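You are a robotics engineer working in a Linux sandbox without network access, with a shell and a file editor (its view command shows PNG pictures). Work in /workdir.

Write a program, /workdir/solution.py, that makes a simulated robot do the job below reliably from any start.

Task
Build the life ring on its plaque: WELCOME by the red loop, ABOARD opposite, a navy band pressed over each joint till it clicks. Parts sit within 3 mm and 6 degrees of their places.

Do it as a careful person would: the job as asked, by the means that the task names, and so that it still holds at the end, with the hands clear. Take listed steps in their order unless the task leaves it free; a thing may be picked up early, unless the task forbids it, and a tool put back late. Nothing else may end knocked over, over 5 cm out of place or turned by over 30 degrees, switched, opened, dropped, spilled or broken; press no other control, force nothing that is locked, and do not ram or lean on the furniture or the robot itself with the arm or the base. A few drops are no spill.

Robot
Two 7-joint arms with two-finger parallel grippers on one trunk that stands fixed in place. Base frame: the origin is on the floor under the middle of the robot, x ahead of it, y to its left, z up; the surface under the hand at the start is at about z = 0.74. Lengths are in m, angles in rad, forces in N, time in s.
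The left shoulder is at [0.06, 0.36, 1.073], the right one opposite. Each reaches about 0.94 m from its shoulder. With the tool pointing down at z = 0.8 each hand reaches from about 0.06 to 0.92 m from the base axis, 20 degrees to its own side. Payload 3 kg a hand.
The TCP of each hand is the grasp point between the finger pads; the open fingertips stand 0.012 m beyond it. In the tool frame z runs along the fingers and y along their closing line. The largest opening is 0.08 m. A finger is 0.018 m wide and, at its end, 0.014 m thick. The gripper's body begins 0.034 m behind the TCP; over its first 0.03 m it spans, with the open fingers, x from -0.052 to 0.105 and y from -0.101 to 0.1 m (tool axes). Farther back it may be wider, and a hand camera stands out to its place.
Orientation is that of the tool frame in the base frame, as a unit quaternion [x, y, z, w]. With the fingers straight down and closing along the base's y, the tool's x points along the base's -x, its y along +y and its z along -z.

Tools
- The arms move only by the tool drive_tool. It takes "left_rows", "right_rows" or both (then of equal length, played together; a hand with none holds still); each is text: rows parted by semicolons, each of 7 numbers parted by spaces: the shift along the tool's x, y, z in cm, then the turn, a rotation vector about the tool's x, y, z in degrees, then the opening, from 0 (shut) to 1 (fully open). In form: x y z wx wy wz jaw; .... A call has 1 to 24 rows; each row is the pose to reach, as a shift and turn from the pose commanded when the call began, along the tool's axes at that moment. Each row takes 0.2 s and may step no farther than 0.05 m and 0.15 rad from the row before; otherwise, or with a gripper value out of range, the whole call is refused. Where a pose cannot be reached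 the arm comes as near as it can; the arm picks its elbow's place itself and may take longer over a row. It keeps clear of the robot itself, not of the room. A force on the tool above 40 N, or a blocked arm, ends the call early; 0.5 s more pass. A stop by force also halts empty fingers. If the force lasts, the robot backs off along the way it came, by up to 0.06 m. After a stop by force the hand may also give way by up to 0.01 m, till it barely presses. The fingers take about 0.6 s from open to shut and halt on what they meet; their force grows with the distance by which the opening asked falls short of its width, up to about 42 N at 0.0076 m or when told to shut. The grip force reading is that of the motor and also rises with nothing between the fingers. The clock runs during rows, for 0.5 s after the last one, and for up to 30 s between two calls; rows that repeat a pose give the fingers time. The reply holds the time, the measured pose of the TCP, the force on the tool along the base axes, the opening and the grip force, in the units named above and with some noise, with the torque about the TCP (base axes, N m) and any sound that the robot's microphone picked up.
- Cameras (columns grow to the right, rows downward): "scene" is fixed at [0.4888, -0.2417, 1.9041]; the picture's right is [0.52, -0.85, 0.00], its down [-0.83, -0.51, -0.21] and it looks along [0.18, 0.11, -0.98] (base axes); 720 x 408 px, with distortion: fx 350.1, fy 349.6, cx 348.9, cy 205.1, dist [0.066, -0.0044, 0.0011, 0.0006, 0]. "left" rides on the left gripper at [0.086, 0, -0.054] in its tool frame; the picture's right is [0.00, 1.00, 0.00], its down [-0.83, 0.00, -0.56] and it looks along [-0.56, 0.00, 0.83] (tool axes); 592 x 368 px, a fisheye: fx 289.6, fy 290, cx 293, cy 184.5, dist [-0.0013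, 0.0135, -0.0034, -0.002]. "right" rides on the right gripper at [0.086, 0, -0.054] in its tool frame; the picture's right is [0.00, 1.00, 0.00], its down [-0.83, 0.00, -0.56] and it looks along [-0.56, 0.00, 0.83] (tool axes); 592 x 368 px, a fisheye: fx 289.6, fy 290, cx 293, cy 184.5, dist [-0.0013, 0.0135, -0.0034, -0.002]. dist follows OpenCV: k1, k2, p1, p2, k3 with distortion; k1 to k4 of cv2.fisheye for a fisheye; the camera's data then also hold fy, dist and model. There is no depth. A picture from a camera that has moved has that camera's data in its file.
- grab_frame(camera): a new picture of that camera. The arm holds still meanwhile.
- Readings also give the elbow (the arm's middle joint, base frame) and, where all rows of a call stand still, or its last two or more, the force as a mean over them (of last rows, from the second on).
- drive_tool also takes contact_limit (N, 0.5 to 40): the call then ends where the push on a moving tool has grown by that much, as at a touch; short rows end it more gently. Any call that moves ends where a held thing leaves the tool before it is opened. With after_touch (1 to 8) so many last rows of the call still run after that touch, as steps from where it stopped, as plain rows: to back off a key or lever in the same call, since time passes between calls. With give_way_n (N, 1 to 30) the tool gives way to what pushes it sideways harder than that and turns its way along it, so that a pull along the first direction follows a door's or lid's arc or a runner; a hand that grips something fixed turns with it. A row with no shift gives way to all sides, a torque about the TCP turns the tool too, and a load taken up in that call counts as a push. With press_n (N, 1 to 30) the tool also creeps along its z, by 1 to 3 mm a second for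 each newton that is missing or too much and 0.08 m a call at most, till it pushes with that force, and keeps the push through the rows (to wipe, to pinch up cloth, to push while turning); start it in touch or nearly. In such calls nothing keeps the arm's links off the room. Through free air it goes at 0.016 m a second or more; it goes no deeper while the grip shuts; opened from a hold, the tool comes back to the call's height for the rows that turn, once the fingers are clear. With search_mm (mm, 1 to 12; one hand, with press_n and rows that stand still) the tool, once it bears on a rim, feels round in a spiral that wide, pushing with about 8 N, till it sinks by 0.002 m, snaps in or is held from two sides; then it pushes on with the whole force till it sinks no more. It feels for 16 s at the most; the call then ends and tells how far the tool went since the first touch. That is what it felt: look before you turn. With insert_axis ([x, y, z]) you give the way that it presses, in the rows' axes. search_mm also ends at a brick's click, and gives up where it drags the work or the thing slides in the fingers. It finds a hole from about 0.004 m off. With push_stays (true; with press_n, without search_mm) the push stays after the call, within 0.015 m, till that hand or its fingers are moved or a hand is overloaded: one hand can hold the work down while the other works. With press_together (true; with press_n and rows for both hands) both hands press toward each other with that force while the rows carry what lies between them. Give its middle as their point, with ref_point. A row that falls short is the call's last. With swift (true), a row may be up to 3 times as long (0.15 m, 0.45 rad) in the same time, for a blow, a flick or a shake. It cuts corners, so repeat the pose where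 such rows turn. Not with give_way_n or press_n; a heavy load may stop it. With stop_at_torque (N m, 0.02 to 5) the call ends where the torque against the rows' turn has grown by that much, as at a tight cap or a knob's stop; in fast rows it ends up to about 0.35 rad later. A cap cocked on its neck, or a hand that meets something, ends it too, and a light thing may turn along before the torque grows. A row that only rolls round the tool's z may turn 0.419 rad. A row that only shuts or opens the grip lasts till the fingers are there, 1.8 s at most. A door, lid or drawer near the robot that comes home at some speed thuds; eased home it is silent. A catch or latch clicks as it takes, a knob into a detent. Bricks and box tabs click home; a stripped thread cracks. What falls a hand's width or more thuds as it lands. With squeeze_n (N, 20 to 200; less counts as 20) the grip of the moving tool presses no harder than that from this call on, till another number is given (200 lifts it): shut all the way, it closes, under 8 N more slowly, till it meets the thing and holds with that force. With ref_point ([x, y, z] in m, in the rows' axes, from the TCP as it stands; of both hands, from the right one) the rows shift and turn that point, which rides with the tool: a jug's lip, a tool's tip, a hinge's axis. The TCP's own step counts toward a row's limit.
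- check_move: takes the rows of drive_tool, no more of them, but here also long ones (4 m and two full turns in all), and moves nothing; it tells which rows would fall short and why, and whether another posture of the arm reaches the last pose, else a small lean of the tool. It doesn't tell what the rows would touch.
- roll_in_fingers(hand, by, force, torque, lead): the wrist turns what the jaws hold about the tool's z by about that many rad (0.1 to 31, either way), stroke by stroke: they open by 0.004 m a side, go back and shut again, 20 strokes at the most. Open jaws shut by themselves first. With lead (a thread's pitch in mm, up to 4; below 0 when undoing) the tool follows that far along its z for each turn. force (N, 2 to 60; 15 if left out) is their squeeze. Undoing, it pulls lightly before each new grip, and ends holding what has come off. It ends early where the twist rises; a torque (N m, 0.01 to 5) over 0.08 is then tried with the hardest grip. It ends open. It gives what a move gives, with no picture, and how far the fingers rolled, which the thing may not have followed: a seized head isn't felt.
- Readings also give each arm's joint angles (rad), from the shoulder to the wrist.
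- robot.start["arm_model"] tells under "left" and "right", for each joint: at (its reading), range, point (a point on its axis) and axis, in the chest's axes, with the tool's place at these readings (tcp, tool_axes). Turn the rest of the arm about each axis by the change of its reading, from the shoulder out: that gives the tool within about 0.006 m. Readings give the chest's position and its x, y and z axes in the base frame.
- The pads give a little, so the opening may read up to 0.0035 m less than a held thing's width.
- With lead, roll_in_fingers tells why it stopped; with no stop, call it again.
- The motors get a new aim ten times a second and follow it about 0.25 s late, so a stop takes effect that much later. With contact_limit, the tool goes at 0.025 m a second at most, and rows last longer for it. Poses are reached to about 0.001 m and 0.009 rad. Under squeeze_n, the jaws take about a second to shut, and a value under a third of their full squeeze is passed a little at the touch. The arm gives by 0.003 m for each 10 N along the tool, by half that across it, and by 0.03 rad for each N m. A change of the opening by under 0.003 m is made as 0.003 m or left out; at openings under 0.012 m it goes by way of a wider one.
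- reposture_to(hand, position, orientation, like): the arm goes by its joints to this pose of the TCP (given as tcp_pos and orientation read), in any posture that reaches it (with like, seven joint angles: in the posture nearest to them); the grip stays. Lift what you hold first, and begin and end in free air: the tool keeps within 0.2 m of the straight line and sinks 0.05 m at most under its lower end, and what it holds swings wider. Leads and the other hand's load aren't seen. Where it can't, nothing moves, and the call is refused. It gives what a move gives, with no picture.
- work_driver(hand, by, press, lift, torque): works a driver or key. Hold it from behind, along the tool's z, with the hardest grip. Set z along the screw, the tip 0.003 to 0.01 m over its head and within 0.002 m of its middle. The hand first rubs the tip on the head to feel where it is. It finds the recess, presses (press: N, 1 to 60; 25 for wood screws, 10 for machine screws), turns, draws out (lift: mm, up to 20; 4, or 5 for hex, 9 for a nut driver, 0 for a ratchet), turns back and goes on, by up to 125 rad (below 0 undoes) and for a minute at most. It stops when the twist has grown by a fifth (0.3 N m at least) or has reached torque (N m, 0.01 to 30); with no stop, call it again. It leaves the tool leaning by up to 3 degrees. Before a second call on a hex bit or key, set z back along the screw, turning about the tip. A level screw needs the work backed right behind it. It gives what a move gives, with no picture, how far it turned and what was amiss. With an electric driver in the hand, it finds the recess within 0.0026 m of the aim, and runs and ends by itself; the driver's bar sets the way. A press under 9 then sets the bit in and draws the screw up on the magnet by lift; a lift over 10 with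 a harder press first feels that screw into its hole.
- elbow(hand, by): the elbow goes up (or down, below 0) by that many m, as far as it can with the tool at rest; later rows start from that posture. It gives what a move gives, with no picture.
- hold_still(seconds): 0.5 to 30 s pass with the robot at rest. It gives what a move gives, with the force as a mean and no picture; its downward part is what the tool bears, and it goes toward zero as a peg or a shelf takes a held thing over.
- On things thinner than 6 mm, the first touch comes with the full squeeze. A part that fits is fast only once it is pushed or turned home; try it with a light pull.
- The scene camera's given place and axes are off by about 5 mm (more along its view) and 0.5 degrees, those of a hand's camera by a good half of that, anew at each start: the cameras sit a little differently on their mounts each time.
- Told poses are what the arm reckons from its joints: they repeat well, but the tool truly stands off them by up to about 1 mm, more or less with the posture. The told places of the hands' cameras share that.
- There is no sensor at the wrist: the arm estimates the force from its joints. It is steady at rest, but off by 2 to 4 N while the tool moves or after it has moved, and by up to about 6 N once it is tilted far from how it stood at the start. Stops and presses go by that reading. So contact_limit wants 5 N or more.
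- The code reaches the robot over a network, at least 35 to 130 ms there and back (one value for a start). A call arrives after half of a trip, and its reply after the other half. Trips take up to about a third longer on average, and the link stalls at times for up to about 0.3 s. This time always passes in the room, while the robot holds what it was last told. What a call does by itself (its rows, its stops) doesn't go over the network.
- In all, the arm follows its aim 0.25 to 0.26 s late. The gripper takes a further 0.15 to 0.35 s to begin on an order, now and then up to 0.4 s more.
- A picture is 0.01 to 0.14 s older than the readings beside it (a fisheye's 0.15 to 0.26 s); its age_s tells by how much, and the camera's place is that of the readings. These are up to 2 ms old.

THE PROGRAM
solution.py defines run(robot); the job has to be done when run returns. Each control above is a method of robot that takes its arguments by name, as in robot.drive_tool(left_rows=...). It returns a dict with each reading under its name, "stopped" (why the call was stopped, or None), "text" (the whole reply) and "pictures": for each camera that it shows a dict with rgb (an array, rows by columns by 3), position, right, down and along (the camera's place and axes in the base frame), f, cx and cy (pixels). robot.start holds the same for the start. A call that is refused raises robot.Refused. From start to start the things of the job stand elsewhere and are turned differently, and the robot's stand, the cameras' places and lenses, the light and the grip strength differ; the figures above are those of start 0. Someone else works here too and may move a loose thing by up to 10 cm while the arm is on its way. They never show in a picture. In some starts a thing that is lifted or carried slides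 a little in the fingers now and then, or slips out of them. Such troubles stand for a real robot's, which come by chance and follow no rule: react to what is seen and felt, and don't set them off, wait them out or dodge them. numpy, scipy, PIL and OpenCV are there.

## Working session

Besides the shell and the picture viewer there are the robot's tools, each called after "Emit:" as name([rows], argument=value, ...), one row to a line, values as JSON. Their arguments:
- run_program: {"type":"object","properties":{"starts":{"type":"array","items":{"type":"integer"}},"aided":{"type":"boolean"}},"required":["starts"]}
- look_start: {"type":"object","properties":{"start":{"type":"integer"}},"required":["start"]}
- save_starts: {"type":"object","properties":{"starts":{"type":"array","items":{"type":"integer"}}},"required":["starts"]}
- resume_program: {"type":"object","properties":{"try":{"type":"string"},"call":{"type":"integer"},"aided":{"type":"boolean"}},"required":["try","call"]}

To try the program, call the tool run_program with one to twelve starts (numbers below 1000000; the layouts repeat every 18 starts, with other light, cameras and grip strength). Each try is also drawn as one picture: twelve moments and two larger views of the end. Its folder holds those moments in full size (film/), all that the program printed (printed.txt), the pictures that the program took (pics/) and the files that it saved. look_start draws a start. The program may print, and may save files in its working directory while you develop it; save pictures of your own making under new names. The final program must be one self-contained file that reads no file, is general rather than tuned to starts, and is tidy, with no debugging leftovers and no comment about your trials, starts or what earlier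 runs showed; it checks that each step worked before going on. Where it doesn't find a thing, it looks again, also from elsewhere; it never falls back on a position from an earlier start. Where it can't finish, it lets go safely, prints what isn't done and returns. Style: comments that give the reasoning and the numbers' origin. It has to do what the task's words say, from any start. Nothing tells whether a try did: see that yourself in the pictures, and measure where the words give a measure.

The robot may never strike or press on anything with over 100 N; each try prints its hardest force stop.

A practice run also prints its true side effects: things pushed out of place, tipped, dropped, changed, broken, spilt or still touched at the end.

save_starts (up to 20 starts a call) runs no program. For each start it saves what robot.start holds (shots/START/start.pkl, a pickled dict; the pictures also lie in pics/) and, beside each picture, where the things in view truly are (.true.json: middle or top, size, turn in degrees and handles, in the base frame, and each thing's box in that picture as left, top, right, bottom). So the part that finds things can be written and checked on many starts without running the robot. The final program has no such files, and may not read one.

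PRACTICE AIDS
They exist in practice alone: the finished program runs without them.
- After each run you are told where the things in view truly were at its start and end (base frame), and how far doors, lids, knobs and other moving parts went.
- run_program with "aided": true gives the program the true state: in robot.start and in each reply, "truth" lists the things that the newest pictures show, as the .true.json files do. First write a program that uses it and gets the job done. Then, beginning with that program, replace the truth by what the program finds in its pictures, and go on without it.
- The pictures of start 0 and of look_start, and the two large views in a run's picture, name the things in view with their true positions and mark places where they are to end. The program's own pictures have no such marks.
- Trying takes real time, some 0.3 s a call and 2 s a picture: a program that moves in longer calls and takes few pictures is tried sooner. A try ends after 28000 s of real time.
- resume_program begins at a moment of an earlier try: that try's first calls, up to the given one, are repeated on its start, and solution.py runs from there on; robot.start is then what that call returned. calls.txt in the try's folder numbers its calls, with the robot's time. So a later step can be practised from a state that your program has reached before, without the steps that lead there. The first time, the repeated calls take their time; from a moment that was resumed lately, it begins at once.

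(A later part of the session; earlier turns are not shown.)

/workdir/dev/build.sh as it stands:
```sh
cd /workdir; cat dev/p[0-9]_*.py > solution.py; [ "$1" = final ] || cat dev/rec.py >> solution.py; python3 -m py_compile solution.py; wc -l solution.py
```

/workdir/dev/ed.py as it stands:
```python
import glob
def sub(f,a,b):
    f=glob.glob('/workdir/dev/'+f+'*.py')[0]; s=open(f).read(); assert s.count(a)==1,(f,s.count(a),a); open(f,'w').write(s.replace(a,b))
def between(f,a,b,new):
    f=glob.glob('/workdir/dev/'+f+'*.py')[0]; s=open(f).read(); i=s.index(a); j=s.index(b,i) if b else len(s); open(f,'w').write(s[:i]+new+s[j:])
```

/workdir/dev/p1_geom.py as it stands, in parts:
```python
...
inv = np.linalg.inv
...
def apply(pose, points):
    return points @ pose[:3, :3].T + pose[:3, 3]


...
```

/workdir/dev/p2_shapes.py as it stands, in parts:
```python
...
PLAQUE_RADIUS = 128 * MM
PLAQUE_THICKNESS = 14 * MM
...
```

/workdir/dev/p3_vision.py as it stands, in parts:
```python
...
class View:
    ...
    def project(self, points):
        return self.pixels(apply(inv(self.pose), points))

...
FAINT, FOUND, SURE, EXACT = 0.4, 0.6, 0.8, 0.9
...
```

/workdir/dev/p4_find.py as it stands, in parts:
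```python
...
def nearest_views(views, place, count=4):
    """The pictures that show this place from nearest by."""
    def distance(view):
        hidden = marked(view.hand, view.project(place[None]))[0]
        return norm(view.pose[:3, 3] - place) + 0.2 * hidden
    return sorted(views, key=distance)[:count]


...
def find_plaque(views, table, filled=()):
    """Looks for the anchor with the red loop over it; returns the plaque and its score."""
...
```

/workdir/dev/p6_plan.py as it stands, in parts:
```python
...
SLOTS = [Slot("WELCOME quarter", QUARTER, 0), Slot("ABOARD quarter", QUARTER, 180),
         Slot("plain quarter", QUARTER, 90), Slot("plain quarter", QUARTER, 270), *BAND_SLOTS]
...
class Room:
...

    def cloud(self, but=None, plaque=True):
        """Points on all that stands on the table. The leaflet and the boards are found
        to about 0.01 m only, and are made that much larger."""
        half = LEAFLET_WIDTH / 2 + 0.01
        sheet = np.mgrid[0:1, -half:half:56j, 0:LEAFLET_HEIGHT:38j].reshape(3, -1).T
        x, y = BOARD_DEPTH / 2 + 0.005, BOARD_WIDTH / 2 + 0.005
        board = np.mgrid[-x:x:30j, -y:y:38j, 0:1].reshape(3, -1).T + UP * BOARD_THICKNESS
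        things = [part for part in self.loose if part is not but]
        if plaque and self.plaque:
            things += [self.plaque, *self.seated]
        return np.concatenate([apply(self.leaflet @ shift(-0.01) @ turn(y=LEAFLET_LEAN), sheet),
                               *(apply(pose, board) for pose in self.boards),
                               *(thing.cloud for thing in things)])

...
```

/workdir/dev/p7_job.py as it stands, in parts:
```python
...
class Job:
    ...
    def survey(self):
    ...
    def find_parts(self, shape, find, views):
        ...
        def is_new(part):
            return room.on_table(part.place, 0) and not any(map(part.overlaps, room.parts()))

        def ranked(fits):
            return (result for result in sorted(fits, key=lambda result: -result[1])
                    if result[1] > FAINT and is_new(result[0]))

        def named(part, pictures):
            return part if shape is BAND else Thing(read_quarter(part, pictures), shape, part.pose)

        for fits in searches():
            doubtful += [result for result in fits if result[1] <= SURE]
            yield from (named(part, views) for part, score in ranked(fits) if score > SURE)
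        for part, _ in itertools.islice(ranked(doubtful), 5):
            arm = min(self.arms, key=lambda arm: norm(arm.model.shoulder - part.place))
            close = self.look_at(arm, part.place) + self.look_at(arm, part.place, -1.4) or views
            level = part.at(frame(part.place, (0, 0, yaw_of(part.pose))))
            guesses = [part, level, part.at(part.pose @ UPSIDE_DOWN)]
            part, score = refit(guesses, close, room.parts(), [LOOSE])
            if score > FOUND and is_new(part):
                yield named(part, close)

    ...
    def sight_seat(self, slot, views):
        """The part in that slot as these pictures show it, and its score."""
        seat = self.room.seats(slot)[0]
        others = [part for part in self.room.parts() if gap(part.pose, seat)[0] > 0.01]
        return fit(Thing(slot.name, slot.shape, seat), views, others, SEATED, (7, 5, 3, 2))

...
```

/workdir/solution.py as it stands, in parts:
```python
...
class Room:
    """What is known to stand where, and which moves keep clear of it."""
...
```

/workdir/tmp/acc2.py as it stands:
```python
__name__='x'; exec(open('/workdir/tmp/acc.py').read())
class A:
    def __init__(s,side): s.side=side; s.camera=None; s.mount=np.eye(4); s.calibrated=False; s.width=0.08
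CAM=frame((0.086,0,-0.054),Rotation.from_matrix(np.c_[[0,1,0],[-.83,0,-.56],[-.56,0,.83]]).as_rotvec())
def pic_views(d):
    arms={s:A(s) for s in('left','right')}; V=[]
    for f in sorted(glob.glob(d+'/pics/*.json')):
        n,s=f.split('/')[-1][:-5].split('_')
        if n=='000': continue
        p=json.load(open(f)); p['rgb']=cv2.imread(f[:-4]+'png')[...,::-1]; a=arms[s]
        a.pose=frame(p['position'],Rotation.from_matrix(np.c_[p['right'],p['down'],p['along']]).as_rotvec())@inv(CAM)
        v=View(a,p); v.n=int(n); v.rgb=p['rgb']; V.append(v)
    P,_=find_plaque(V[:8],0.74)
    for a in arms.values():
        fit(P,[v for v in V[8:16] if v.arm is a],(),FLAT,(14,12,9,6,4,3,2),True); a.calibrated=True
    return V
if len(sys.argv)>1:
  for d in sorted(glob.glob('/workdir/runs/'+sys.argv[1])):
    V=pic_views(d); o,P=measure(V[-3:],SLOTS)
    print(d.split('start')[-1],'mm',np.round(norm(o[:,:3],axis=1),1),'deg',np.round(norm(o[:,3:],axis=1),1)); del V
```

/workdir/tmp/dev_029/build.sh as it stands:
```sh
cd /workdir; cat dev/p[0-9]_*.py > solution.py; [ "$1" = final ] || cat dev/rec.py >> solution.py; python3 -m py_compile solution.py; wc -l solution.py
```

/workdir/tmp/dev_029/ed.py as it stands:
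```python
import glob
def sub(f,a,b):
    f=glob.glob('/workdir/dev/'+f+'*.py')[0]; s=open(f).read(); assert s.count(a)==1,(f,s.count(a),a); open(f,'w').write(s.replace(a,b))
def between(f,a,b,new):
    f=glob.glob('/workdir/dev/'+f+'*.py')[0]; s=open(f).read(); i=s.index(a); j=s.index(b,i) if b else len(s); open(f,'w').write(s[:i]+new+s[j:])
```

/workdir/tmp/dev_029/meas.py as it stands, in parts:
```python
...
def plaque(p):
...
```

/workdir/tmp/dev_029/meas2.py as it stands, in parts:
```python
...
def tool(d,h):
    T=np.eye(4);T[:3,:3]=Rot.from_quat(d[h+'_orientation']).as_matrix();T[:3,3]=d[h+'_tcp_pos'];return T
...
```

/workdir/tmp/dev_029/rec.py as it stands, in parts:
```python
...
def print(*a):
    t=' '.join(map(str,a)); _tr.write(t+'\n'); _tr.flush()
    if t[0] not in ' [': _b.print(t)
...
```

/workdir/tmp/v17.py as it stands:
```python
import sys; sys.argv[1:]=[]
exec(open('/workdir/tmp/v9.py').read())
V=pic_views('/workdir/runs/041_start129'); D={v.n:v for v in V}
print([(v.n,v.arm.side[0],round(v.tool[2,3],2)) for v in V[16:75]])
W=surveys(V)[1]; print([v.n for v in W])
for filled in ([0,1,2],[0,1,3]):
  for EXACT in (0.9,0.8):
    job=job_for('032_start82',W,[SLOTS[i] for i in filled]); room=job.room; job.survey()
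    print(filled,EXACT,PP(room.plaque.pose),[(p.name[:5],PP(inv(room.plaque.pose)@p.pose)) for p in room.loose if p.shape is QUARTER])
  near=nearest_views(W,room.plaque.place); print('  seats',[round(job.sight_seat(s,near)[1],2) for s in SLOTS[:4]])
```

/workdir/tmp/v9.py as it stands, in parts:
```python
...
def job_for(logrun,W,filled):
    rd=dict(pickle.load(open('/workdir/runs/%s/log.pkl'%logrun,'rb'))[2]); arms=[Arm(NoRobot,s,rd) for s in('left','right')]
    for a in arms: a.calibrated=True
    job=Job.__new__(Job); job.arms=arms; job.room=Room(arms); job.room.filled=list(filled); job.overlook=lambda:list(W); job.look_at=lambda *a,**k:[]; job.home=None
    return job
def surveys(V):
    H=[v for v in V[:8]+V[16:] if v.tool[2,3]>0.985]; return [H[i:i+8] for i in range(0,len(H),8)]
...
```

View /workdir/tmp/a.png

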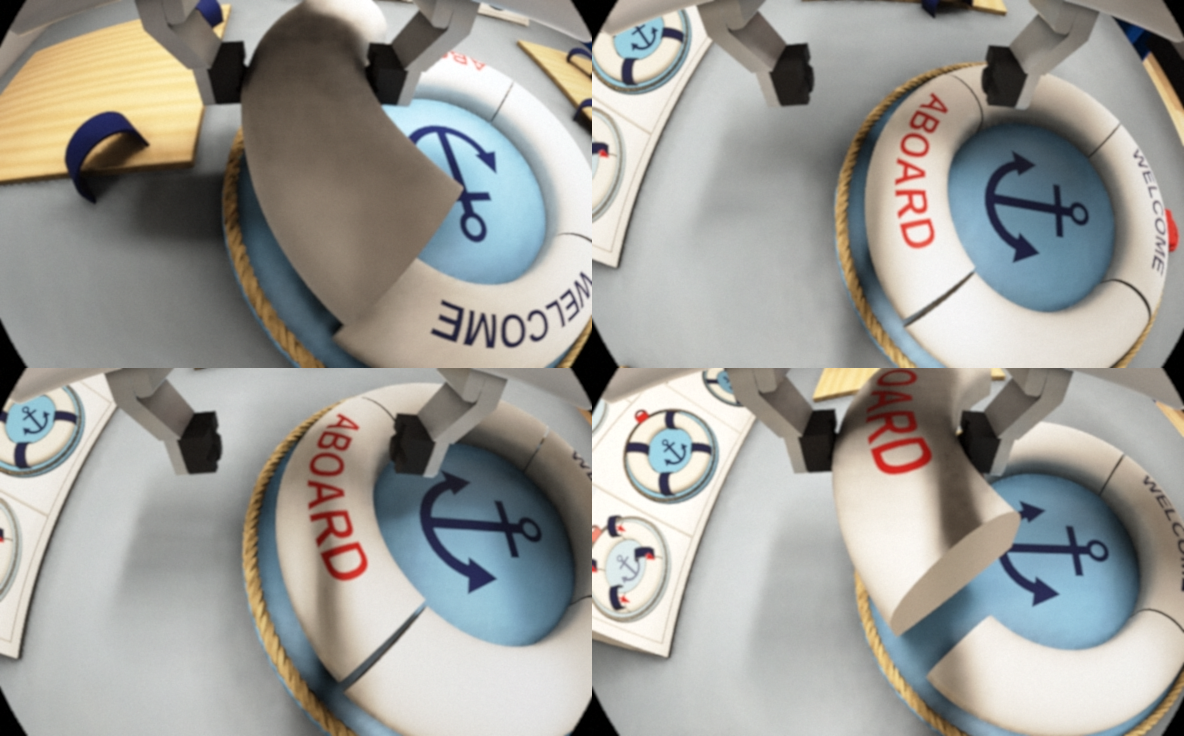

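```bash
cd /workdir && cat > tmp/e.py <<'EOF'
exec(open('/workdir/dev/ed.py').read())
sub('p6','''    def cloud(self, but=None, plaque=True):
''','''    def sunken(self, part):
        """Whether a part lies deeper in the plaque or the table than the 0.01 m that it can be
        off from afar. Such a fit is false: the plaque's rim can pass for a quarter's edge."""
        x, y, z = apply(inv(self.plaque.pose), part.cloud).T
        ground = np.where(np.hypot(x, y) < PLAQUE_RADIUS - 0.01, 0, -PLAQUE_THICKNESS)
        return np.any(z < ground - 0.01)

    def cloud(self, but=None, plaque=True):
''')
sub('p7','''            yield from (named(part, views) for part, score in ranked(fits) if score > SURE)
''','''            yield from (named(part, views) for part, score in ranked(fits)
                        if score > SURE and not room.sunken(part))
''')
sub('p7','''            if score > FOUND and is_new(part):
''','''            if score > FOUND and is_new(part) and not room.sunken(part):
''')
EOF
python3 tmp/e.py; export OMP_NUM_THREADS=1 OPENBLAS_NUM_THREADS=1; python3 tmp/v17.py | tail -6 | sed 's/np.float64//g'
cat > tmp/v19.py <<'EOF'
import sys; pats=sys.argv[1:]; sys.argv[1:]=[]
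exec(open('/workdir/tmp/v9.py').read())
cv2.setNumThreads(1)
# every later survey: infer filled slots, run the survey, report depth of accepted parts and completeness
for d in [d for p in pats for d in sorted(glob.glob('/workdir/runs/'+p))]:
    V=pic_views(d)
    for W in surveys(V)[1:]:
        if len(W)<8: continue
        job=job_for('032_start82',W,[]); room=job.room
        room.plaque,_=max((find_plaque(W,.74,f) for f in ([],SLOTS[:4])),key=lambda r:r[1]); near=nearest_views(W,room.plaque.place)
        for s in SLOTS:
            if job.sight_seat(s,near)[1]>0.68: room.filled.append(s)
        job.survey()
        def depth(p):
            x,y,z=apply(inv(room.plaque.pose),p.cloud).T; return (np.where(np.hypot(x,y)<0.118,0,-0.014)-z).max()*1000
        print(d.split('start')[-1],W[0].n,'filled',len(room.filled),'loose',''.join(p.name[0] for p in room.loose),'OK' if len(room.filled)+len(room.loose)==8 else 'SHORT','depth %.1f'%max([depth(p) for p in room.loose],default=0),flush=True)
    del V
EOF
(python3 tmp/v19.py '041_start12*' '041_start13[0-3]' > tmp/o1.txt 2>&1 & python3 tmp/v19.py '041_start13[4-7]' > tmp/o2.txt 2>&1; wait); cat tmp/o1.txt tmp/o2.txt | paste - -
```

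```text
[0, 1, 2] 0.9 [629.5, -14.1, 754.9] [0.0, 0.0, 175.8] [('plain', '[0.5, -87.9, 0.1] [0.4, 0.9, -89.3]')]
[0, 1, 2] 0.8 [629.5, -14.1, 754.9] [0.0, 0.0, 175.8] [('plain', '[0.5, -87.9, 0.1] [0.4, 0.9, -89.3]')]
  seats [(0.93), (0.95), (0.99), (0.99)]
[0, 1, 3] 0.9 [628.5, -14.1, 754.0] [-0.0, -0.0, 175.9] [('plain', '[-2.7, 88.3, 0.4] [-0.5, 0.6, 92.6]')]
[0, 1, 3] 0.8 [628.5, -14.1, 754.0] [-0.0, -0.0, 175.9] [('plain', '[-2.7, 88.3, 0.4] [-0.5, 0.6, 92.6]')]
  seats [(0.93), (0.97), (0.99), (0.99)]
126 276 filled 5 loose Abb OK depth 2.4	128 151 filled 2 loose ppbbbb OK depth 2.0
129 215 filled 4 loose bbbb OK depth 1.2	129 259 filled 3 loose Abbbb OK depth 2.0
129 311 filled 3 loose Abbbb OK depth 1.6	129 358 filled 3 loose Abbbb OK depth 1.6
130 286 filled 4 loose Wbbb OK depth 5.1	131 154 filled 2 loose ppbbbb OK depth 1.7
132 141 filled 1 loose ppAbbbb OK depth 1.5	132 212 filled 2 loose ppbbbb OK depth 1.0
132 255 filled 2 loose ppbbbb OK depth 0.3	133 113 filled 1 loose ppAbbbb OK depth -6.8
134 113 filled 1 loose ppAbbbb OK depth 0.3	134 244 filled 4 loose bbbb OK depth 0.1
134 296 filled 4 loose bbbb OK depth 1.3	134 364 filled 5 loose bbb OK depth 0.2
135 178 filled 2 loose ppbbbb OK depth 1.0	135 244 filled 3 loose pbbbb OK depth 0.8
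135 388 filled 5 loose Abb OK depth 1.2	136 104 filled 0 loose AppWbbbb OK depth -0.7
136 150 filled 0 loose ppAWbbbb OK depth 2.0	137 97 filled 0 loose pWpAbbbb OK depth 0.6
137 141 filled 0 loose ppWAbbbb OK depth 1.8	137 207 filled 1 loose pApbbbb OK depth 1.8
137 300 filled 3 loose pbbbb OK depth 0.5	
```

```bash
cd /workdir && sh dev/build.sh final; awk 'length>100{print FILENAME": "FNR}' solution.py; cp solution.py tmp/solution_042.py
```

```text
1963 solution.py
```

Emit:
run_program(starts=[138,139,140,141,142,143,144,145,146,147,148,149])

```text
start 138: the program ran to its end; ended at 985 s after 575 calls; force stops 0; side effects: none; picture: runs/042_start138/film.png
truly, at the start (base frame, m): round plaque middle [0.691, 0.043, 0.753], turned -87.0 degrees; welcome ring quarter middle [0.826, 0.495, 0.763], turned 173.0 degrees; aboard ring quarter middle [0.709, 0.428, 0.763], turned 171.0 degrees; plain ring quarter middle [0.789, -0.405, 0.763], turned 46.0 degrees; plain ring quarter middle [0.629, -0.332, 0.763], turned 62.0 degrees; navy band middle [0.765, 0.251, 0.761], turned 63.0 degrees; navy band middle [0.635, 0.325, 0.765], turned 17.0 degrees; navy band middle [0.822, -0.147, 0.765], turned -167.0 degrees; navy band middle [0.603, -0.162, 0.761], turned -34.0 degrees; life ring parts board middle [0.715, -0.275, 0.744], turned -90.0 degrees; life ring parts board middle [0.7, 0.414, 0.744], turned -104.0 degrees
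truly, at the end (base frame, m): round plaque middle [0.686, 0.041, 0.753], turned -87.0 degrees; welcome ring quarter middle [0.746, 0.043, 0.768], turned -87.0 degrees; aboard ring quarter middle [0.591, 0.037, 0.768], turned 93.0 degrees; plain ring quarter middle [0.671, -0.038, 0.768], turned -178.0 degrees; plain ring quarter middle [0.664, 0.118, 0.768], turned 3.0 degrees; navy band middle [0.604, 0.099, 0.77], turned -88.0 degrees; navy band middle [0.726, 0.105, 0.77], turned 3.0 degrees; navy band middle [0.732, -0.019, 0.77], turned -88.0 degrees; navy band middle [0.609, -0.023, 0.77], turned -179.0 degrees; shredded paper tuft middle [0.428, -0.716, 0.983], turned -60.0 degrees; life ring parts board middle [0.7, 0.414, 0.744], turned -104.0 degrees; life ring parts board middle [0.715, -0.275, 0.744], turned -90.0 degrees; left small pail handle middle [0.447, -0.758, 0.929], turned to -0.0 degrees (shut 0.0, open 266.0); shredded paper tuft middle [0.349, -0.761, 0.983], turned -60.0 degrees; small lavender pinwheel middle [0.411, -0.779, 1.032], turned -60.0 degrees
truly, parts that move: left small pail handle turns from 0 (shut) to 266 (open) degrees: -0 at the start, -0 to -0 on the way, -0 at the end
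Looking again: something slipped from the left hand.
Looking again: something slipped from the right hand.
Looking again: something slipped from the left hand.
Looking again: no loose plain quarter was found.
Looking again: something slipped from the left hand.
The life ring is built: all parts were seen in their places, and the bands clicked.

start 139: the program ran to its end; ended at 750 s after 469 calls; force stops 0; side effects: none; picture: runs/042_start139/film.png
truly, at the start (base frame, m): round plaque middle [0.743, 0.056, 0.753], turned -95.0 degrees; welcome ring quarter middle [0.88, 0.55, 0.763], turned -68.0 degrees; aboard ring quarter middle [0.715, 0.477, 0.763], turned -32.0 degrees; plain ring quarter middle [0.881, -0.348, 0.763], turned -124.0 degrees; plain ring quarter middle [0.686, -0.435, 0.763], turned 72.0 degrees; navy band middle [0.818, 0.264, 0.765], turned -22.0 degrees; navy band middle [0.653, 0.362, 0.761], turned -28.0 degrees; navy band middle [0.805, -0.22, 0.765], turned -12.0 degrees; navy band middle [0.692, -0.151, 0.765], turned -1.0 degrees; life ring parts board middle [0.784, -0.29, 0.744], turned -91.0 degrees; life ring parts board middle [0.782, 0.413, 0.744], turned -93.0 degrees
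truly, at the end (base frame, m): round plaque middle [0.738, 0.052, 0.753], turned -94.0 degrees; welcome ring quarter middle [0.798, 0.047, 0.768], turned -94.0 degrees; aboard ring quarter middle [0.643, 0.059, 0.768], turned 87.0 degrees; plain ring quarter middle [0.725, 0.132, 0.768], turned -4.0 degrees; plain ring quarter middle [0.714, -0.025, 0.768], turned 175.0 degrees; navy band middle [0.662, 0.12, 0.77], turned -93.0 degrees; navy band middle [0.785, 0.11, 0.77], turned -4.0 degrees; navy band middle [0.654, -0.003, 0.77], turned 175.0 degrees; navy band middle [0.777, -0.013, 0.77], turned 86.0 degrees; left small pail handle middle [0.497, -0.758, 0.929], turned to -0.0 degrees (shut 0.0, open 266.0)
truly, parts that move: left small pail handle turns from 0 (shut) to 266 (open) degrees: -0 at the start, -0 to -0 on the way, -0 at the end
Looking again: something slipped from the left hand.
Looking again: something slipped from the right hand.
The life ring is built: all parts were seen in their places, and the bands clicked.

start 140: the program ran to its end; ended at 481 s after 311 calls; force stops 0; side effects: none; picture: runs/042_start140/film.png
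truly, at the start (base frame, m): round plaque middle [0.666, -0.049, 0.753], turned -90.0 degrees; welcome ring quarter middle [0.754, 0.441, 0.763], turned 86.0 degrees; aboard ring quarter middle [0.61, 0.46, 0.763], turned -15.0 degrees; plain ring quarter middle [0.764, -0.463, 0.763], turned -107.0 degrees; plain ring quarter middle [0.607, -0.401, 0.763], turned -37.0 degrees; navy band middle [0.763, 0.24, 0.765], turned -86.0 degrees; navy band middle [0.558, 0.156, 0.761], turned 137.0 degrees; navy band middle [0.793, -0.308, 0.765], turned 143.0 degrees; navy band middle [0.637, -0.232, 0.765], turned 106.0 degrees; life ring parts board middle [0.682, -0.387, 0.744], turned -98.0 degrees; life ring parts board middle [0.672, 0.31, 0.744], turned -90.0 degrees
truly, at the end (base frame, m): round plaque middle [0.663, -0.046, 0.753], turned -92.0 degrees; welcome ring quarter middle [0.723, -0.048, 0.768], turned -92.0 degrees; aboard ring quarter middle [0.567, -0.044, 0.768], turned 87.0 degrees; plain ring quarter middle [0.647, 0.033, 0.768], turned -1.0 degrees; plain ring quarter middle [0.642, -0.124, 0.768], turned 178.0 degrees; navy band middle [0.709, 0.015, 0.77], turned 179.0 degrees; navy band middle [0.587, 0.017, 0.77], turned 87.0 degrees; navy band middle [0.581, -0.105, 0.77], turned -3.0 degrees; navy band middle [0.704, -0.109, 0.77], turned 87.0 degrees; life ring parts board middle [0.672, 0.31, 0.744], turned -90.0 degrees; life ring parts board middle [0.682, -0.387, 0.744], turned -98.0 degrees
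The life ring is built: all parts were seen in their places, and the bands clicked.

start 141: the program ran to its end; ended at 548 s after 350 calls; force stops 0; side effects: none; picture: runs/042_start141/film.png
truly, at the start (base frame, m): round plaque middle [0.733, 0.052, 0.753], turned -96.0 degrees; welcome ring quarter middle [0.822, 0.504, 0.763], turned -1.0 degrees; aboard ring quarter middle [0.652, 0.5, 0.763], turned 115.0 degrees; plain ring quarter middle [0.904, -0.327, 0.763], turned -174.0 degrees; plain ring quarter middle [0.75, -0.325, 0.763], turned -93.0 degrees; navy band middle [0.83, 0.305, 0.765], turned -38.0 degrees; navy band middle [0.695, 0.277, 0.765], turned 99.0 degrees; navy band middle [0.841, -0.171, 0.765], turned -114.0 degrees; navy band middle [0.711, -0.171, 0.765], turned -55.0 degrees; life ring parts board middle [0.726, 0.409, 0.744], turned -70.0 degrees; life ring parts board middle [0.803, -0.268, 0.744], turned -93.0 degrees
truly, at the end (base frame, m): round plaque middle [0.728, 0.047, 0.753], turned -97.0 degrees; welcome ring quarter middle [0.787, 0.039, 0.768], turned -97.0 degrees; aboard ring quarter middle [0.633, 0.059, 0.768], turned 85.0 degrees; plain ring quarter middle [0.718, 0.127, 0.768], turned -7.0 degrees; plain ring quarter middle [0.7, -0.029, 0.768], turned 172.0 degrees; navy band middle [0.655, 0.119, 0.77], turned 83.0 degrees; navy band middle [0.778, 0.103, 0.77], turned -8.0 degrees; navy band middle [0.641, -0.004, 0.77], turned 171.0 degrees; navy band middle [0.763, -0.02, 0.77], turned 83.0 degrees; shredded paper tuft middle [0.478, -0.716, 0.983], turned -60.0 degrees; life ring parts board middle [0.726, 0.409, 0.744], turned -70.0 degrees; left small pail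 handle middle [0.497, -0.758, 0.929], turned to -0.0 degrees (shut 0.0, open 266.0)
truly, parts that move: left small pail handle turns from 0 (shut) to 266 (open) degrees: -0 at the start, -0 to -0 on the way, -0 at the end
The life ring is built: all parts were seen in their places, and the bands clicked.

start 142: the program ran to its end; ended at 594 s after 374 calls; force stops 0; side effects: none; picture: runs/042_start142/film.png
truly, at the start (base frame, m): round plaque middle [0.663, -0.033, 0.753], turned 85.0 degrees; welcome ring quarter middle [0.814, 0.41, 0.763], turned -165.0 degrees; aboard ring quarter middle [0.634, 0.424, 0.763], turned 177.0 degrees; plain ring quarter middle [0.674, -0.348, 0.763], turned -179.0 degrees; plain ring quarter middle [0.604, -0.466, 0.763], turned 3.0 degrees; navy band middle [0.833, 0.256, 0.765], turned 97.0 degrees; navy band middle [0.695, 0.234, 0.765], turned -48.0 degrees; navy band middle [0.841, -0.294, 0.765], turned -99.0 degrees; navy band middle [0.62, -0.258, 0.765], turned -155.0 degrees; life ring parts board middle [0.726, -0.361, 0.744], turned -90.0 degrees; life ring parts board middle [0.718, 0.336, 0.744], turned -82.0 degrees
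truly, at the end (base frame, m): round plaque middle [0.658, -0.029, 0.753], turned 81.0 degrees; welcome ring quarter middle [0.598, -0.018, 0.768], turned 81.0 degrees; aboard ring quarter middle [0.753, -0.043, 0.768], turned -99.0 degrees; plain ring quarter middle [0.688, 0.046, 0.768], turned -9.0 degrees; plain ring quarter middle [0.663, -0.109, 0.768], turned 171.0 degrees; navy band middle [0.624, 0.04, 0.77], turned -100.0 degrees; navy band middle [0.746, 0.02, 0.77], turned -9.0 degrees; navy band middle [0.604, -0.082, 0.77], turned -9.0 degrees; navy band middle [0.726, -0.102, 0.77], turned -100.0 degrees; life ring parts board middle [0.718, 0.336, 0.744], turned -82.0 degrees; life ring parts board middle [0.726, -0.361, 0.744], turned -90.0 degrees
truly, parts that move: left small pail handle turns from 0 (shut) to 266 (open) degrees: -0 at the start, -0 to -0 on the way, -0 at the end
Looking again: something slipped from the right hand.
The life ring is built: all parts were seen in their places, and the bands clicked.

start 143: the program ran to its end; ended at 772 s after 478 calls; force stops 0; side effects: none; picture: runs/042_start143/film.png
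truly, at the start (base frame, m): round plaque middle [0.746, -0.06, 0.753], turned -88.0 degrees; welcome ring quarter middle [0.865, 0.424, 0.762], turned -136.0 degrees; aboard ring quarter middle [0.683, 0.393, 0.763], turned 56.0 degrees; plain ring quarter middle [0.864, -0.494, 0.763], turned -156.0 degrees; plain ring quarter middle [0.686, -0.503, 0.763], turned -96.0 degrees; navy band middle [0.83, 0.178, 0.761], turned -84.0 degrees; navy band middle [0.638, 0.184, 0.753], turned -80.0 degrees; navy band middle [0.892, -0.267, 0.765], turned -52.0 degrees; navy band middle [0.704, -0.268, 0.761], turned -56.0 degrees; life ring parts board middle [0.795, -0.375, 0.744], turned -96.0 degrees; life ring parts board middle [0.752, 0.325, 0.744], turned -80.0 degrees
truly, at the end (base frame, m): round plaque middle [0.742, -0.057, 0.753], turned -90.0 degrees; welcome ring quarter middle [0.802, -0.056, 0.768], turned -90.0 degrees; aboard ring quarter middle [0.646, -0.058, 0.768], turned 90.0 degrees; plain ring quarter middle [0.723, 0.021, 0.768], turned 1.0 degrees; plain ring quarter middle [0.724, -0.136, 0.768], turned 180.0 degrees; navy band middle [0.785, 0.006, 0.77], turned -179.0 degrees; navy band middle [0.663, 0.004, 0.77], turned -91.0 degrees; navy band middle [0.662, -0.119, 0.77], turned -1.0 degrees; navy band middle [0.785, -0.118, 0.77], turned -90.0 degrees; life ring parts board middle [0.752, 0.325, 0.744], turned -80.0 degrees
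truly, parts that move: left small pail handle turns from 0 (shut) to 266 (open) degrees: -0 at the start, -0 to -0 on the way, -0 at the end
Looking again: something slipped from the left hand.
Looking again: something slipped from the left hand.
The life ring is built: all parts were seen in their places, and the bands clicked.

start 144: the program ran to its end; ended at 538 s after 344 calls; force stops 0; side effects: none; picture: runs/042_start144/film.png
truly, at the start (base frame, m): round plaque middle [0.711, -0.033, 0.753], turned 90.0 degrees; welcome ring quarter middle [0.843, 0.424, 0.763], turned 93.0 degrees; aboard ring quarter middle [0.698, 0.431, 0.763], turned 174.0 degrees; plain ring quarter middle [0.878, -0.369, 0.763], turned 179.0 degrees; plain ring quarter middle [0.666, -0.487, 0.763], turned 68.0 degrees; navy band middle [0.865, 0.227, 0.765], turned 83.0 degrees; navy band middle [0.656, 0.199, 0.761], turned -126.0 degrees; navy band middle [0.887, -0.236, 0.761], turned -168.0 degrees; navy band middle [0.683, -0.309, 0.765], turned 46.0 degrees; life ring parts board middle [0.759, -0.383, 0.744], turned -94.0 degrees; life ring parts board middle [0.791, 0.322, 0.744], turned -101.0 degrees
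truly, at the end (base frame, m): round plaque middle [0.708, -0.032, 0.753], turned 90.0 degrees; welcome ring quarter middle [0.647, -0.031, 0.768], turned 90.0 degrees; aboard ring quarter middle [0.804, -0.033, 0.768], turned -90.0 degrees; plain ring quarter middle [0.726, 0.046, 0.768], turned -1.0 degrees; plain ring quarter middle [0.725, -0.111, 0.768], turned 179.0 degrees; navy band middle [0.664, 0.031, 0.77], turned 89.0 degrees; navy band middle [0.788, 0.029, 0.77], turned 179.0 degrees; navy band middle [0.664, -0.093, 0.77], turned 0.0 degrees; navy band middle [0.787, -0.095, 0.77], turned 90.0 degrees; life ring parts board middle [0.759, -0.383, 0.744], turned -94.0 degrees
The life ring is built: all parts were seen in their places, and the bands clicked.

start 145: the program ran to its end; ended at 671 s after 405 calls; force stops 0; side effects: none; picture: runs/042_start145/film.png
truly, at the start (base frame, m): round plaque middle [0.783, -0.029, 0.753], turned -94.0 degrees; welcome ring quarter middle [0.855, 0.364, 0.761], turned 77.0 degrees; aboard ring quarter middle [0.676, 0.446, 0.763], turned -28.0 degrees; plain ring quarter middle [0.883, -0.502, 0.763], turned -128.0 degrees; plain ring quarter middle [0.724, -0.46, 0.763], turned -84.0 degrees; navy band middle [0.827, 0.158, 0.761], turned 12.0 degrees; navy band middle [0.664, 0.166, 0.765], turned 108.0 degrees; navy band middle [0.795, -0.203, 0.753], turned 14.0 degrees; navy band middle [0.708, -0.25, 0.765], turned -101.0 degrees; life ring parts board middle [0.732, 0.298, 0.744], turned -83.0 degrees
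truly, at the end (base frame, m): round plaque middle [0.779, -0.027, 0.753], turned -91.0 degrees; welcome ring quarter middle [0.838, -0.029, 0.768], turned -91.0 degrees; aboard ring quarter middle [0.683, -0.024, 0.768], turned 89.0 degrees; plain ring quarter middle [0.762, 0.052, 0.768], turned -1.0 degrees; plain ring quarter middle [0.758, -0.105, 0.768], turned 177.0 degrees; navy band middle [0.701, 0.037, 0.77], turned -92.0 degrees; navy band middle [0.823, 0.034, 0.77], turned -1.0 degrees; navy band middle [0.697, -0.086, 0.77], turned -3.0 degrees; navy band middle [0.82, -0.091, 0.77], turned -92.0 degrees; life ring parts board middle [0.732, 0.298, 0.744], turned -83.0 degrees
The life ring is built: all parts were seen in their places, and the bands clicked.

start 146: the program ran to its end; ended at 2017 s after 1093 calls; force stops 0; side effects: none; picture: runs/042_start146/film.png
truly, at the start (base frame, m): round plaque middle [0.617, 0.066, 0.753], turned -87.0 degrees; welcome ring quarter middle [0.662, 0.473, 0.763], turned -118.0 degrees; aboard ring quarter middle [0.51, 0.479, 0.761], turned -120.0 degrees; plain ring quarter middle [0.692, -0.347, 0.763], turned -57.0 degrees; plain ring quarter middle [0.562, -0.349, 0.763], turned 89.0 degrees; navy band middle [0.755, 0.27, 0.761], turned -26.0 degrees; navy band middle [0.609, 0.254, 0.761], turned 61.0 degrees; navy band middle [0.74, -0.213, 0.765], turned 179.0 degrees; navy band middle [0.598, -0.141, 0.761], turned -84.0 degrees; life ring parts board middle [0.646, -0.303, 0.744], turned -94.0 degrees; life ring parts board middle [0.64, 0.399, 0.744], turned -93.0 degrees; leaflet middle [0.91, 0.065, 0.873], turned -90.0 degrees
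truly, at the end (base frame, m): round plaque middle [0.608, 0.057, 0.753], turned -89.0 degrees; welcome ring quarter middle [0.669, 0.059, 0.768], turned -89.0 degrees; aboard ring quarter middle [0.512, 0.055, 0.768], turned 92.0 degrees; plain ring quarter middle [0.589, 0.136, 0.768], turned 1.0 degrees; plain ring quarter middle [0.591, -0.022, 0.768], turned -179.0 degrees; navy band middle [0.526, 0.118, 0.77], turned 91.0 degrees; navy band middle [0.651, 0.12, 0.77], turned 1.0 degrees; navy band middle [0.842, -0.153, 0.759], turned 156.0 degrees; navy band middle [0.653, -0.003, 0.77], turned -89.0 degrees; life ring parts board middle [0.646, -0.303, 0.744], turned -94.0 degrees; life ring parts board middle [0.64, 0.399, 0.744], turned -93.0 degrees; shredded paper tuft middle [0.328, -0.716, 0.983], turned -60.0 degrees
truly, parts that move: left small pail handle turns from 0 (shut) to 266 (open) degrees: -0 at the start, -0 to -0 on the way, -0 at the end
Looking again: something slipped from the left hand.
Looking again: something slipped from the left hand.
Looking again: something slipped from the right hand.
Looking again: something slipped from the left hand.
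Looking again: no loose band was found.
Looking again: no loose band was found.
Looking again: no loose band was found.
Looking again: no loose band was found.
Looking again: no loose band was found.
Looking again: no loose band was found.
Looking again: no loose band was found.
Looking again: no loose band was found.
Looking again: no loose band was found.
Looking again: no loose band was found.
Looking again: no loose band was found.
Looking again: no loose band was found.
Looking again: no loose band was found.
Looking again: no loose band was found.
Looking again: no loose band was found.
Not done: band at 225 degrees (no loose band was found).

start 147: the program ran to its end; ended at 515 s after 336 calls; force stops 0; side effects: none; picture: runs/042_start147/film.png
truly, at the start (base frame, m): round plaque middle [0.667, -0.03, 0.753], turned 87.0 degrees; welcome ring quarter middle [0.867, 0.427, 0.763], turned -104.0 degrees; aboard ring quarter middle [0.676, 0.384, 0.763], turned -30.0 degrees; plain ring quarter middle [0.83, -0.505, 0.763], turned -21.0 degrees; plain ring quarter middle [0.673, -0.502, 0.763], turned 78.0 degrees; navy band middle [0.843, 0.164, 0.765], turned -167.0 degrees; navy band middle [0.66, 0.194, 0.761], turned -92.0 degrees; navy band middle [0.809, -0.363, 0.765], turned 0.0 degrees; navy band middle [0.687, -0.246, 0.761], turned -14.0 degrees; life ring parts board middle [0.777, 0.289, 0.744], turned -90.0 degrees; life ring parts board middle [0.74, -0.408, 0.744], turned -86.0 degrees
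truly, at the end (base frame, m): round plaque middle [0.662, -0.03, 0.753], turned 87.0 degrees; welcome ring quarter middle [0.602, -0.027, 0.768], turned 87.0 degrees; aboard ring quarter middle [0.758, -0.035, 0.768], turned -93.0 degrees; plain ring quarter middle [0.684, 0.048, 0.768], turned -4.0 degrees; plain ring quarter middle [0.676, -0.11, 0.768], turned 177.0 degrees; navy band middle [0.622, 0.034, 0.77], turned 87.0 degrees; navy band middle [0.745, 0.027, 0.77], turned 177.0 degrees; navy band middle [0.615, -0.089, 0.77], turned 176.0 degrees; navy band middle [0.738, -0.096, 0.77], turned 87.0 degrees; life ring parts board middle [0.74, -0.407, 0.744], turned -86.0 degrees
truly, parts that move: left small pail handle turns from 0 (shut) to 266 (open) degrees: -0 at the start, -0 to -0 on the way, -0 at the end
The life ring is built: all parts were seen in their places, and the bands clicked.

start 148: the program ran to its end; ended at 795 s after 492 calls; force stops 0; side effects: none; picture: runs/042_start148/film.png
truly, at the start (base frame, m): round plaque middle [0.752, -0.043, 0.753], turned -88.0 degrees; welcome ring quarter middle [0.858, 0.324, 0.763], turned -22.0 degrees; aboard ring quarter middle [0.667, 0.393, 0.763], turned 77.0 degrees; plain ring quarter middle [0.858, -0.469, 0.763], turned -99.0 degrees; plain ring quarter middle [0.693, -0.435, 0.763], turned -2.0 degrees; navy band middle [0.835, 0.192, 0.761], turned -83.0 degrees; navy band middle [0.677, 0.267, 0.765], turned -100.0 degrees; navy band middle [0.849, -0.264, 0.765], turned -44.0 degrees; navy band middle [0.723, -0.304, 0.765], turned 169.0 degrees; life ring parts board middle [0.756, 0.35, 0.744], turned -92.0 degrees; life ring parts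 board middle [0.803, -0.4, 0.744], turned -99.0 degrees
truly, at the end (base frame, m): round plaque middle [0.747, -0.039, 0.753], turned -89.0 degrees; welcome ring quarter middle [0.807, -0.037, 0.768], turned -89.0 degrees; aboard ring quarter middle [0.651, -0.042, 0.768], turned 91.0 degrees; plain ring quarter middle [0.726, 0.039, 0.768], turned 2.0 degrees; plain ring quarter middle [0.73, -0.118, 0.768], turned -179.0 degrees; navy band middle [0.667, 0.02, 0.77], turned -89.0 degrees; navy band middle [0.789, 0.024, 0.77], turned -179.0 degrees; navy band middle [0.668, -0.102, 0.77], turned -180.0 degrees; navy band middle [0.791, -0.1, 0.77], turned -89.0 degrees; life ring parts board middle [0.756, 0.35, 0.744], turned -92.0 degrees
Looking again: something slipped from the left hand.
Looking again: something slipped from the left hand.
Looking again: something slipped from the left hand.
The life ring is built: all parts were seen in their places, and the bands clicked.

start 149: the program ran to its end; ended at 509 s after 325 calls; force stops 0; side effects: none; picture: runs/042_start149/film.png
truly, at the start (base frame, m): round plaque middle [0.647, 0.059, 0.753], turned -88.0 degrees; welcome ring quarter middle [0.78, 0.457, 0.763], turned 132.0 degrees; aboard ring quarter middle [0.599, 0.46, 0.763], turned 143.0 degrees; plain ring quarter middle [0.785, -0.372, 0.763], turned -125.0 degrees; plain ring quarter middle [0.603, -0.418, 0.763], turned -153.0 degrees; navy band middle [0.726, 0.325, 0.765], turned -58.0 degrees; navy band middle [0.582, 0.274, 0.761], turned 110.0 degrees; navy band middle [0.81, -0.187, 0.761], turned 161.0 degrees; navy band middle [0.596, -0.129, 0.761], turned -159.0 degrees; life ring parts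 board middle [0.703, 0.418, 0.744], turned -93.0 degrees; life ring parts board middle [0.699, -0.274, 0.744], turned -87.0 degrees
truly, at the end (base frame, m): round plaque middle [0.644, 0.056, 0.753], turned -86.0 degrees; welcome ring quarter middle [0.704, 0.06, 0.768], turned -86.0 degrees; aboard ring quarter middle [0.548, 0.049, 0.768], turned 94.0 degrees; plain ring quarter middle [0.619, 0.133, 0.768], turned 4.0 degrees; plain ring quarter middle [0.631, -0.024, 0.768], turned -176.0 degrees; navy band middle [0.56, 0.112, 0.77], turned 94.0 degrees; navy band middle [0.682, 0.121, 0.77], turned 4.0 degrees; navy band middle [0.692, -0.003, 0.77], turned -86.0 degrees; navy band middle [0.568, -0.011, 0.77], turned 3.0 degrees; life ring parts board middle [0.699, -0.274, 0.744], turned -87.0 degrees; life ring parts board middle [0.703, 0.418, 0.744], turned -93.0 degrees; left small pail handle middle [0.397, -0.758, 0.929], turned to -0.0 degrees (shut 0.0, open 266.0)
truly, parts that move: left small pail handle turns from 0 (shut) to 266 (open) degrees: -0 at the start, -0 to -0 on the way, -0 at the end
The life ring is built: all parts were seen in their places, and the bands clicked.
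```

```bash
cd /workdir && export OMP_NUM_THREADS=1 OPENBLAS_NUM_THREADS=1; cat > tmp/v20.py <<'EOF'
import sys; sys.argv[1:]=[]
exec(open('/workdir/tmp/v9.py').read())
V=pic_views('/workdir/runs/042_start146'); D={v.n:v for v in V}
print([(v.n,v.arm.side[0],np.round(v.tool[:3,3],2).tolist()) for v in V[16:] if v.tool[2,3]<0.985 and v.n>170][:60])
S=surveys(V); print([W[0].n for W in S])
pl=np.array([0.842,-0.153,0.759]); ims=[]
for W in S[:8]:
    for v in nearest_views(W,pl,1):
        im=v.rgb.copy(); cv2.circle(im,tuple(int(x) for x in v.project(pl[None])[0]),45,(0,255,0),1); im=im[::-1,::-1,::-1].copy(); cv2.putText(im,str(v.n),(10,30),0,1,(0,255,255),2); ims.append(im)
cv2.imwrite('/workdir/tmp/a.png',np.vstack([np.hstack(ims[i:i+2]) for i in (2,4,6)]))
EOF
python3 tmp/v20.py
```

```text
[(1006, 'l', [0.59, 0.05, 0.87]), (1009, 'l', [0.58, 0.05, 0.87]), (1013, 'l', [0.58, 0.05, 0.87]), (1016, 'l', [0.58, 0.05, 0.87]), (1019, 'l', [0.58, 0.05, 0.87]), (1022, 'l', [0.58, 0.05, 0.87]), (1026, 'r', [0.82, -0.17, 0.9]), (1029, 'r', [0.76, -0.18, 0.93]), (1056, 'l', [0.58, 0.06, 0.88]), (1059, 'l', [0.58, 0.06, 0.88]), (1087, 'r', [0.78, -0.17, 0.88]), (1090, 'r', [0.76, -0.18, 0.89]), (1093, 'r', [0.78, -0.17, 0.88]), (1096, 'r', [0.76, -0.18, 0.89]), (1099, 'r', [0.79, -0.17, 0.88]), (1102, 'r', [0.75, -0.18, 0.89]), (1106, 'l', [0.58, 0.06, 0.88]), (1109, 'l', [0.58, 0.06, 0.88]), (1112, 'l', [0.58, 0.06, 0.88]), (1116, 'l', [0.58, 0.06, 0.88]), (1143, 'l', [0.58, 0.06, 0.87]), (1146, 'l', [0.58, 0.06, 0.87]), (1149, 'l', [0.58, 0.06, 0.87]), (1152, 'l', [0.58, 0.06, 0.87]), (195, 'l', [0.52, 0.12, 0.85]), (197, 'l', [0.52, 0.12, 0.81]), (201, 'l', [0.52, 0.12, 0.82]), (204, 'l', [0.49, 0.07, 0.82]), (208, 'l', [0.49, 0.07, 0.79]), (215, 'l', [0.49, 0.07, 0.85]), (221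, 'r', [0.56, -0.35, 0.84]), (223, 'r', [0.55, -0.35, 0.8]), (227, 'r', [0.55, -0.35, 0.82]), (230, 'r', [0.58, -0.02, 0.82]), (234, 'r', [0.59, -0.02, 0.79]), (241, 'r', [0.58, -0.02, 0.84]), (246, 'r', [0.7, -0.34, 0.84]), (248, 'r', [0.7, -0.34, 0.8]), (252, 'r', [0.7, -0.34, 0.82]), (288, 'l', [0.57, 0.07, 0.87]), (291, 'l', [0.57, 0.06, 0.87]), (294, 'l', [0.57, 0.07, 0.88]), (297, 'l', [0.57, 0.07, 0.88]), (300, 'l', [0.57, 0.06, 0.88]), (303, 'l', [0.57, 0.06, 0.88]), (307, 'l', [0.57, 0.06, 0.88]), (310, 'l', [0.57, 0.06, 0.88]), (313, 'l', [0.57, 0.06, 0.88]), (316, 'l', [0.57, 0.06, 0.88]), (321, 'r', [0.71, -0.16, 0.84]), (324, 'r', [0.71, -0.16, 0.8]), (328, 'r', [0.71, -0.16, 0.82]), (331, 'r', [0.58, 0.15, 0.82]), (334, 'r', [0.57, 0.15, 0.79]), (341, 'r', [0.57, 0.15, 0.84]), (346, 'r', [0.58, 0.07, 0.91]), (349, 'r', [0.58, 0.07, 0.91]), (352, 'r', [0.58, 0.07, 0.9]), (357, 'l', [0.63, 0.25, 0.83]), (359, 'l', [0.62, 0.25, 0.8])]
[4, 1000, 1050, 1081, 1137, 144, 187, 281, 457, 556, 593, 643, 687, 731, 768, 806, 857, 912, 962]
```

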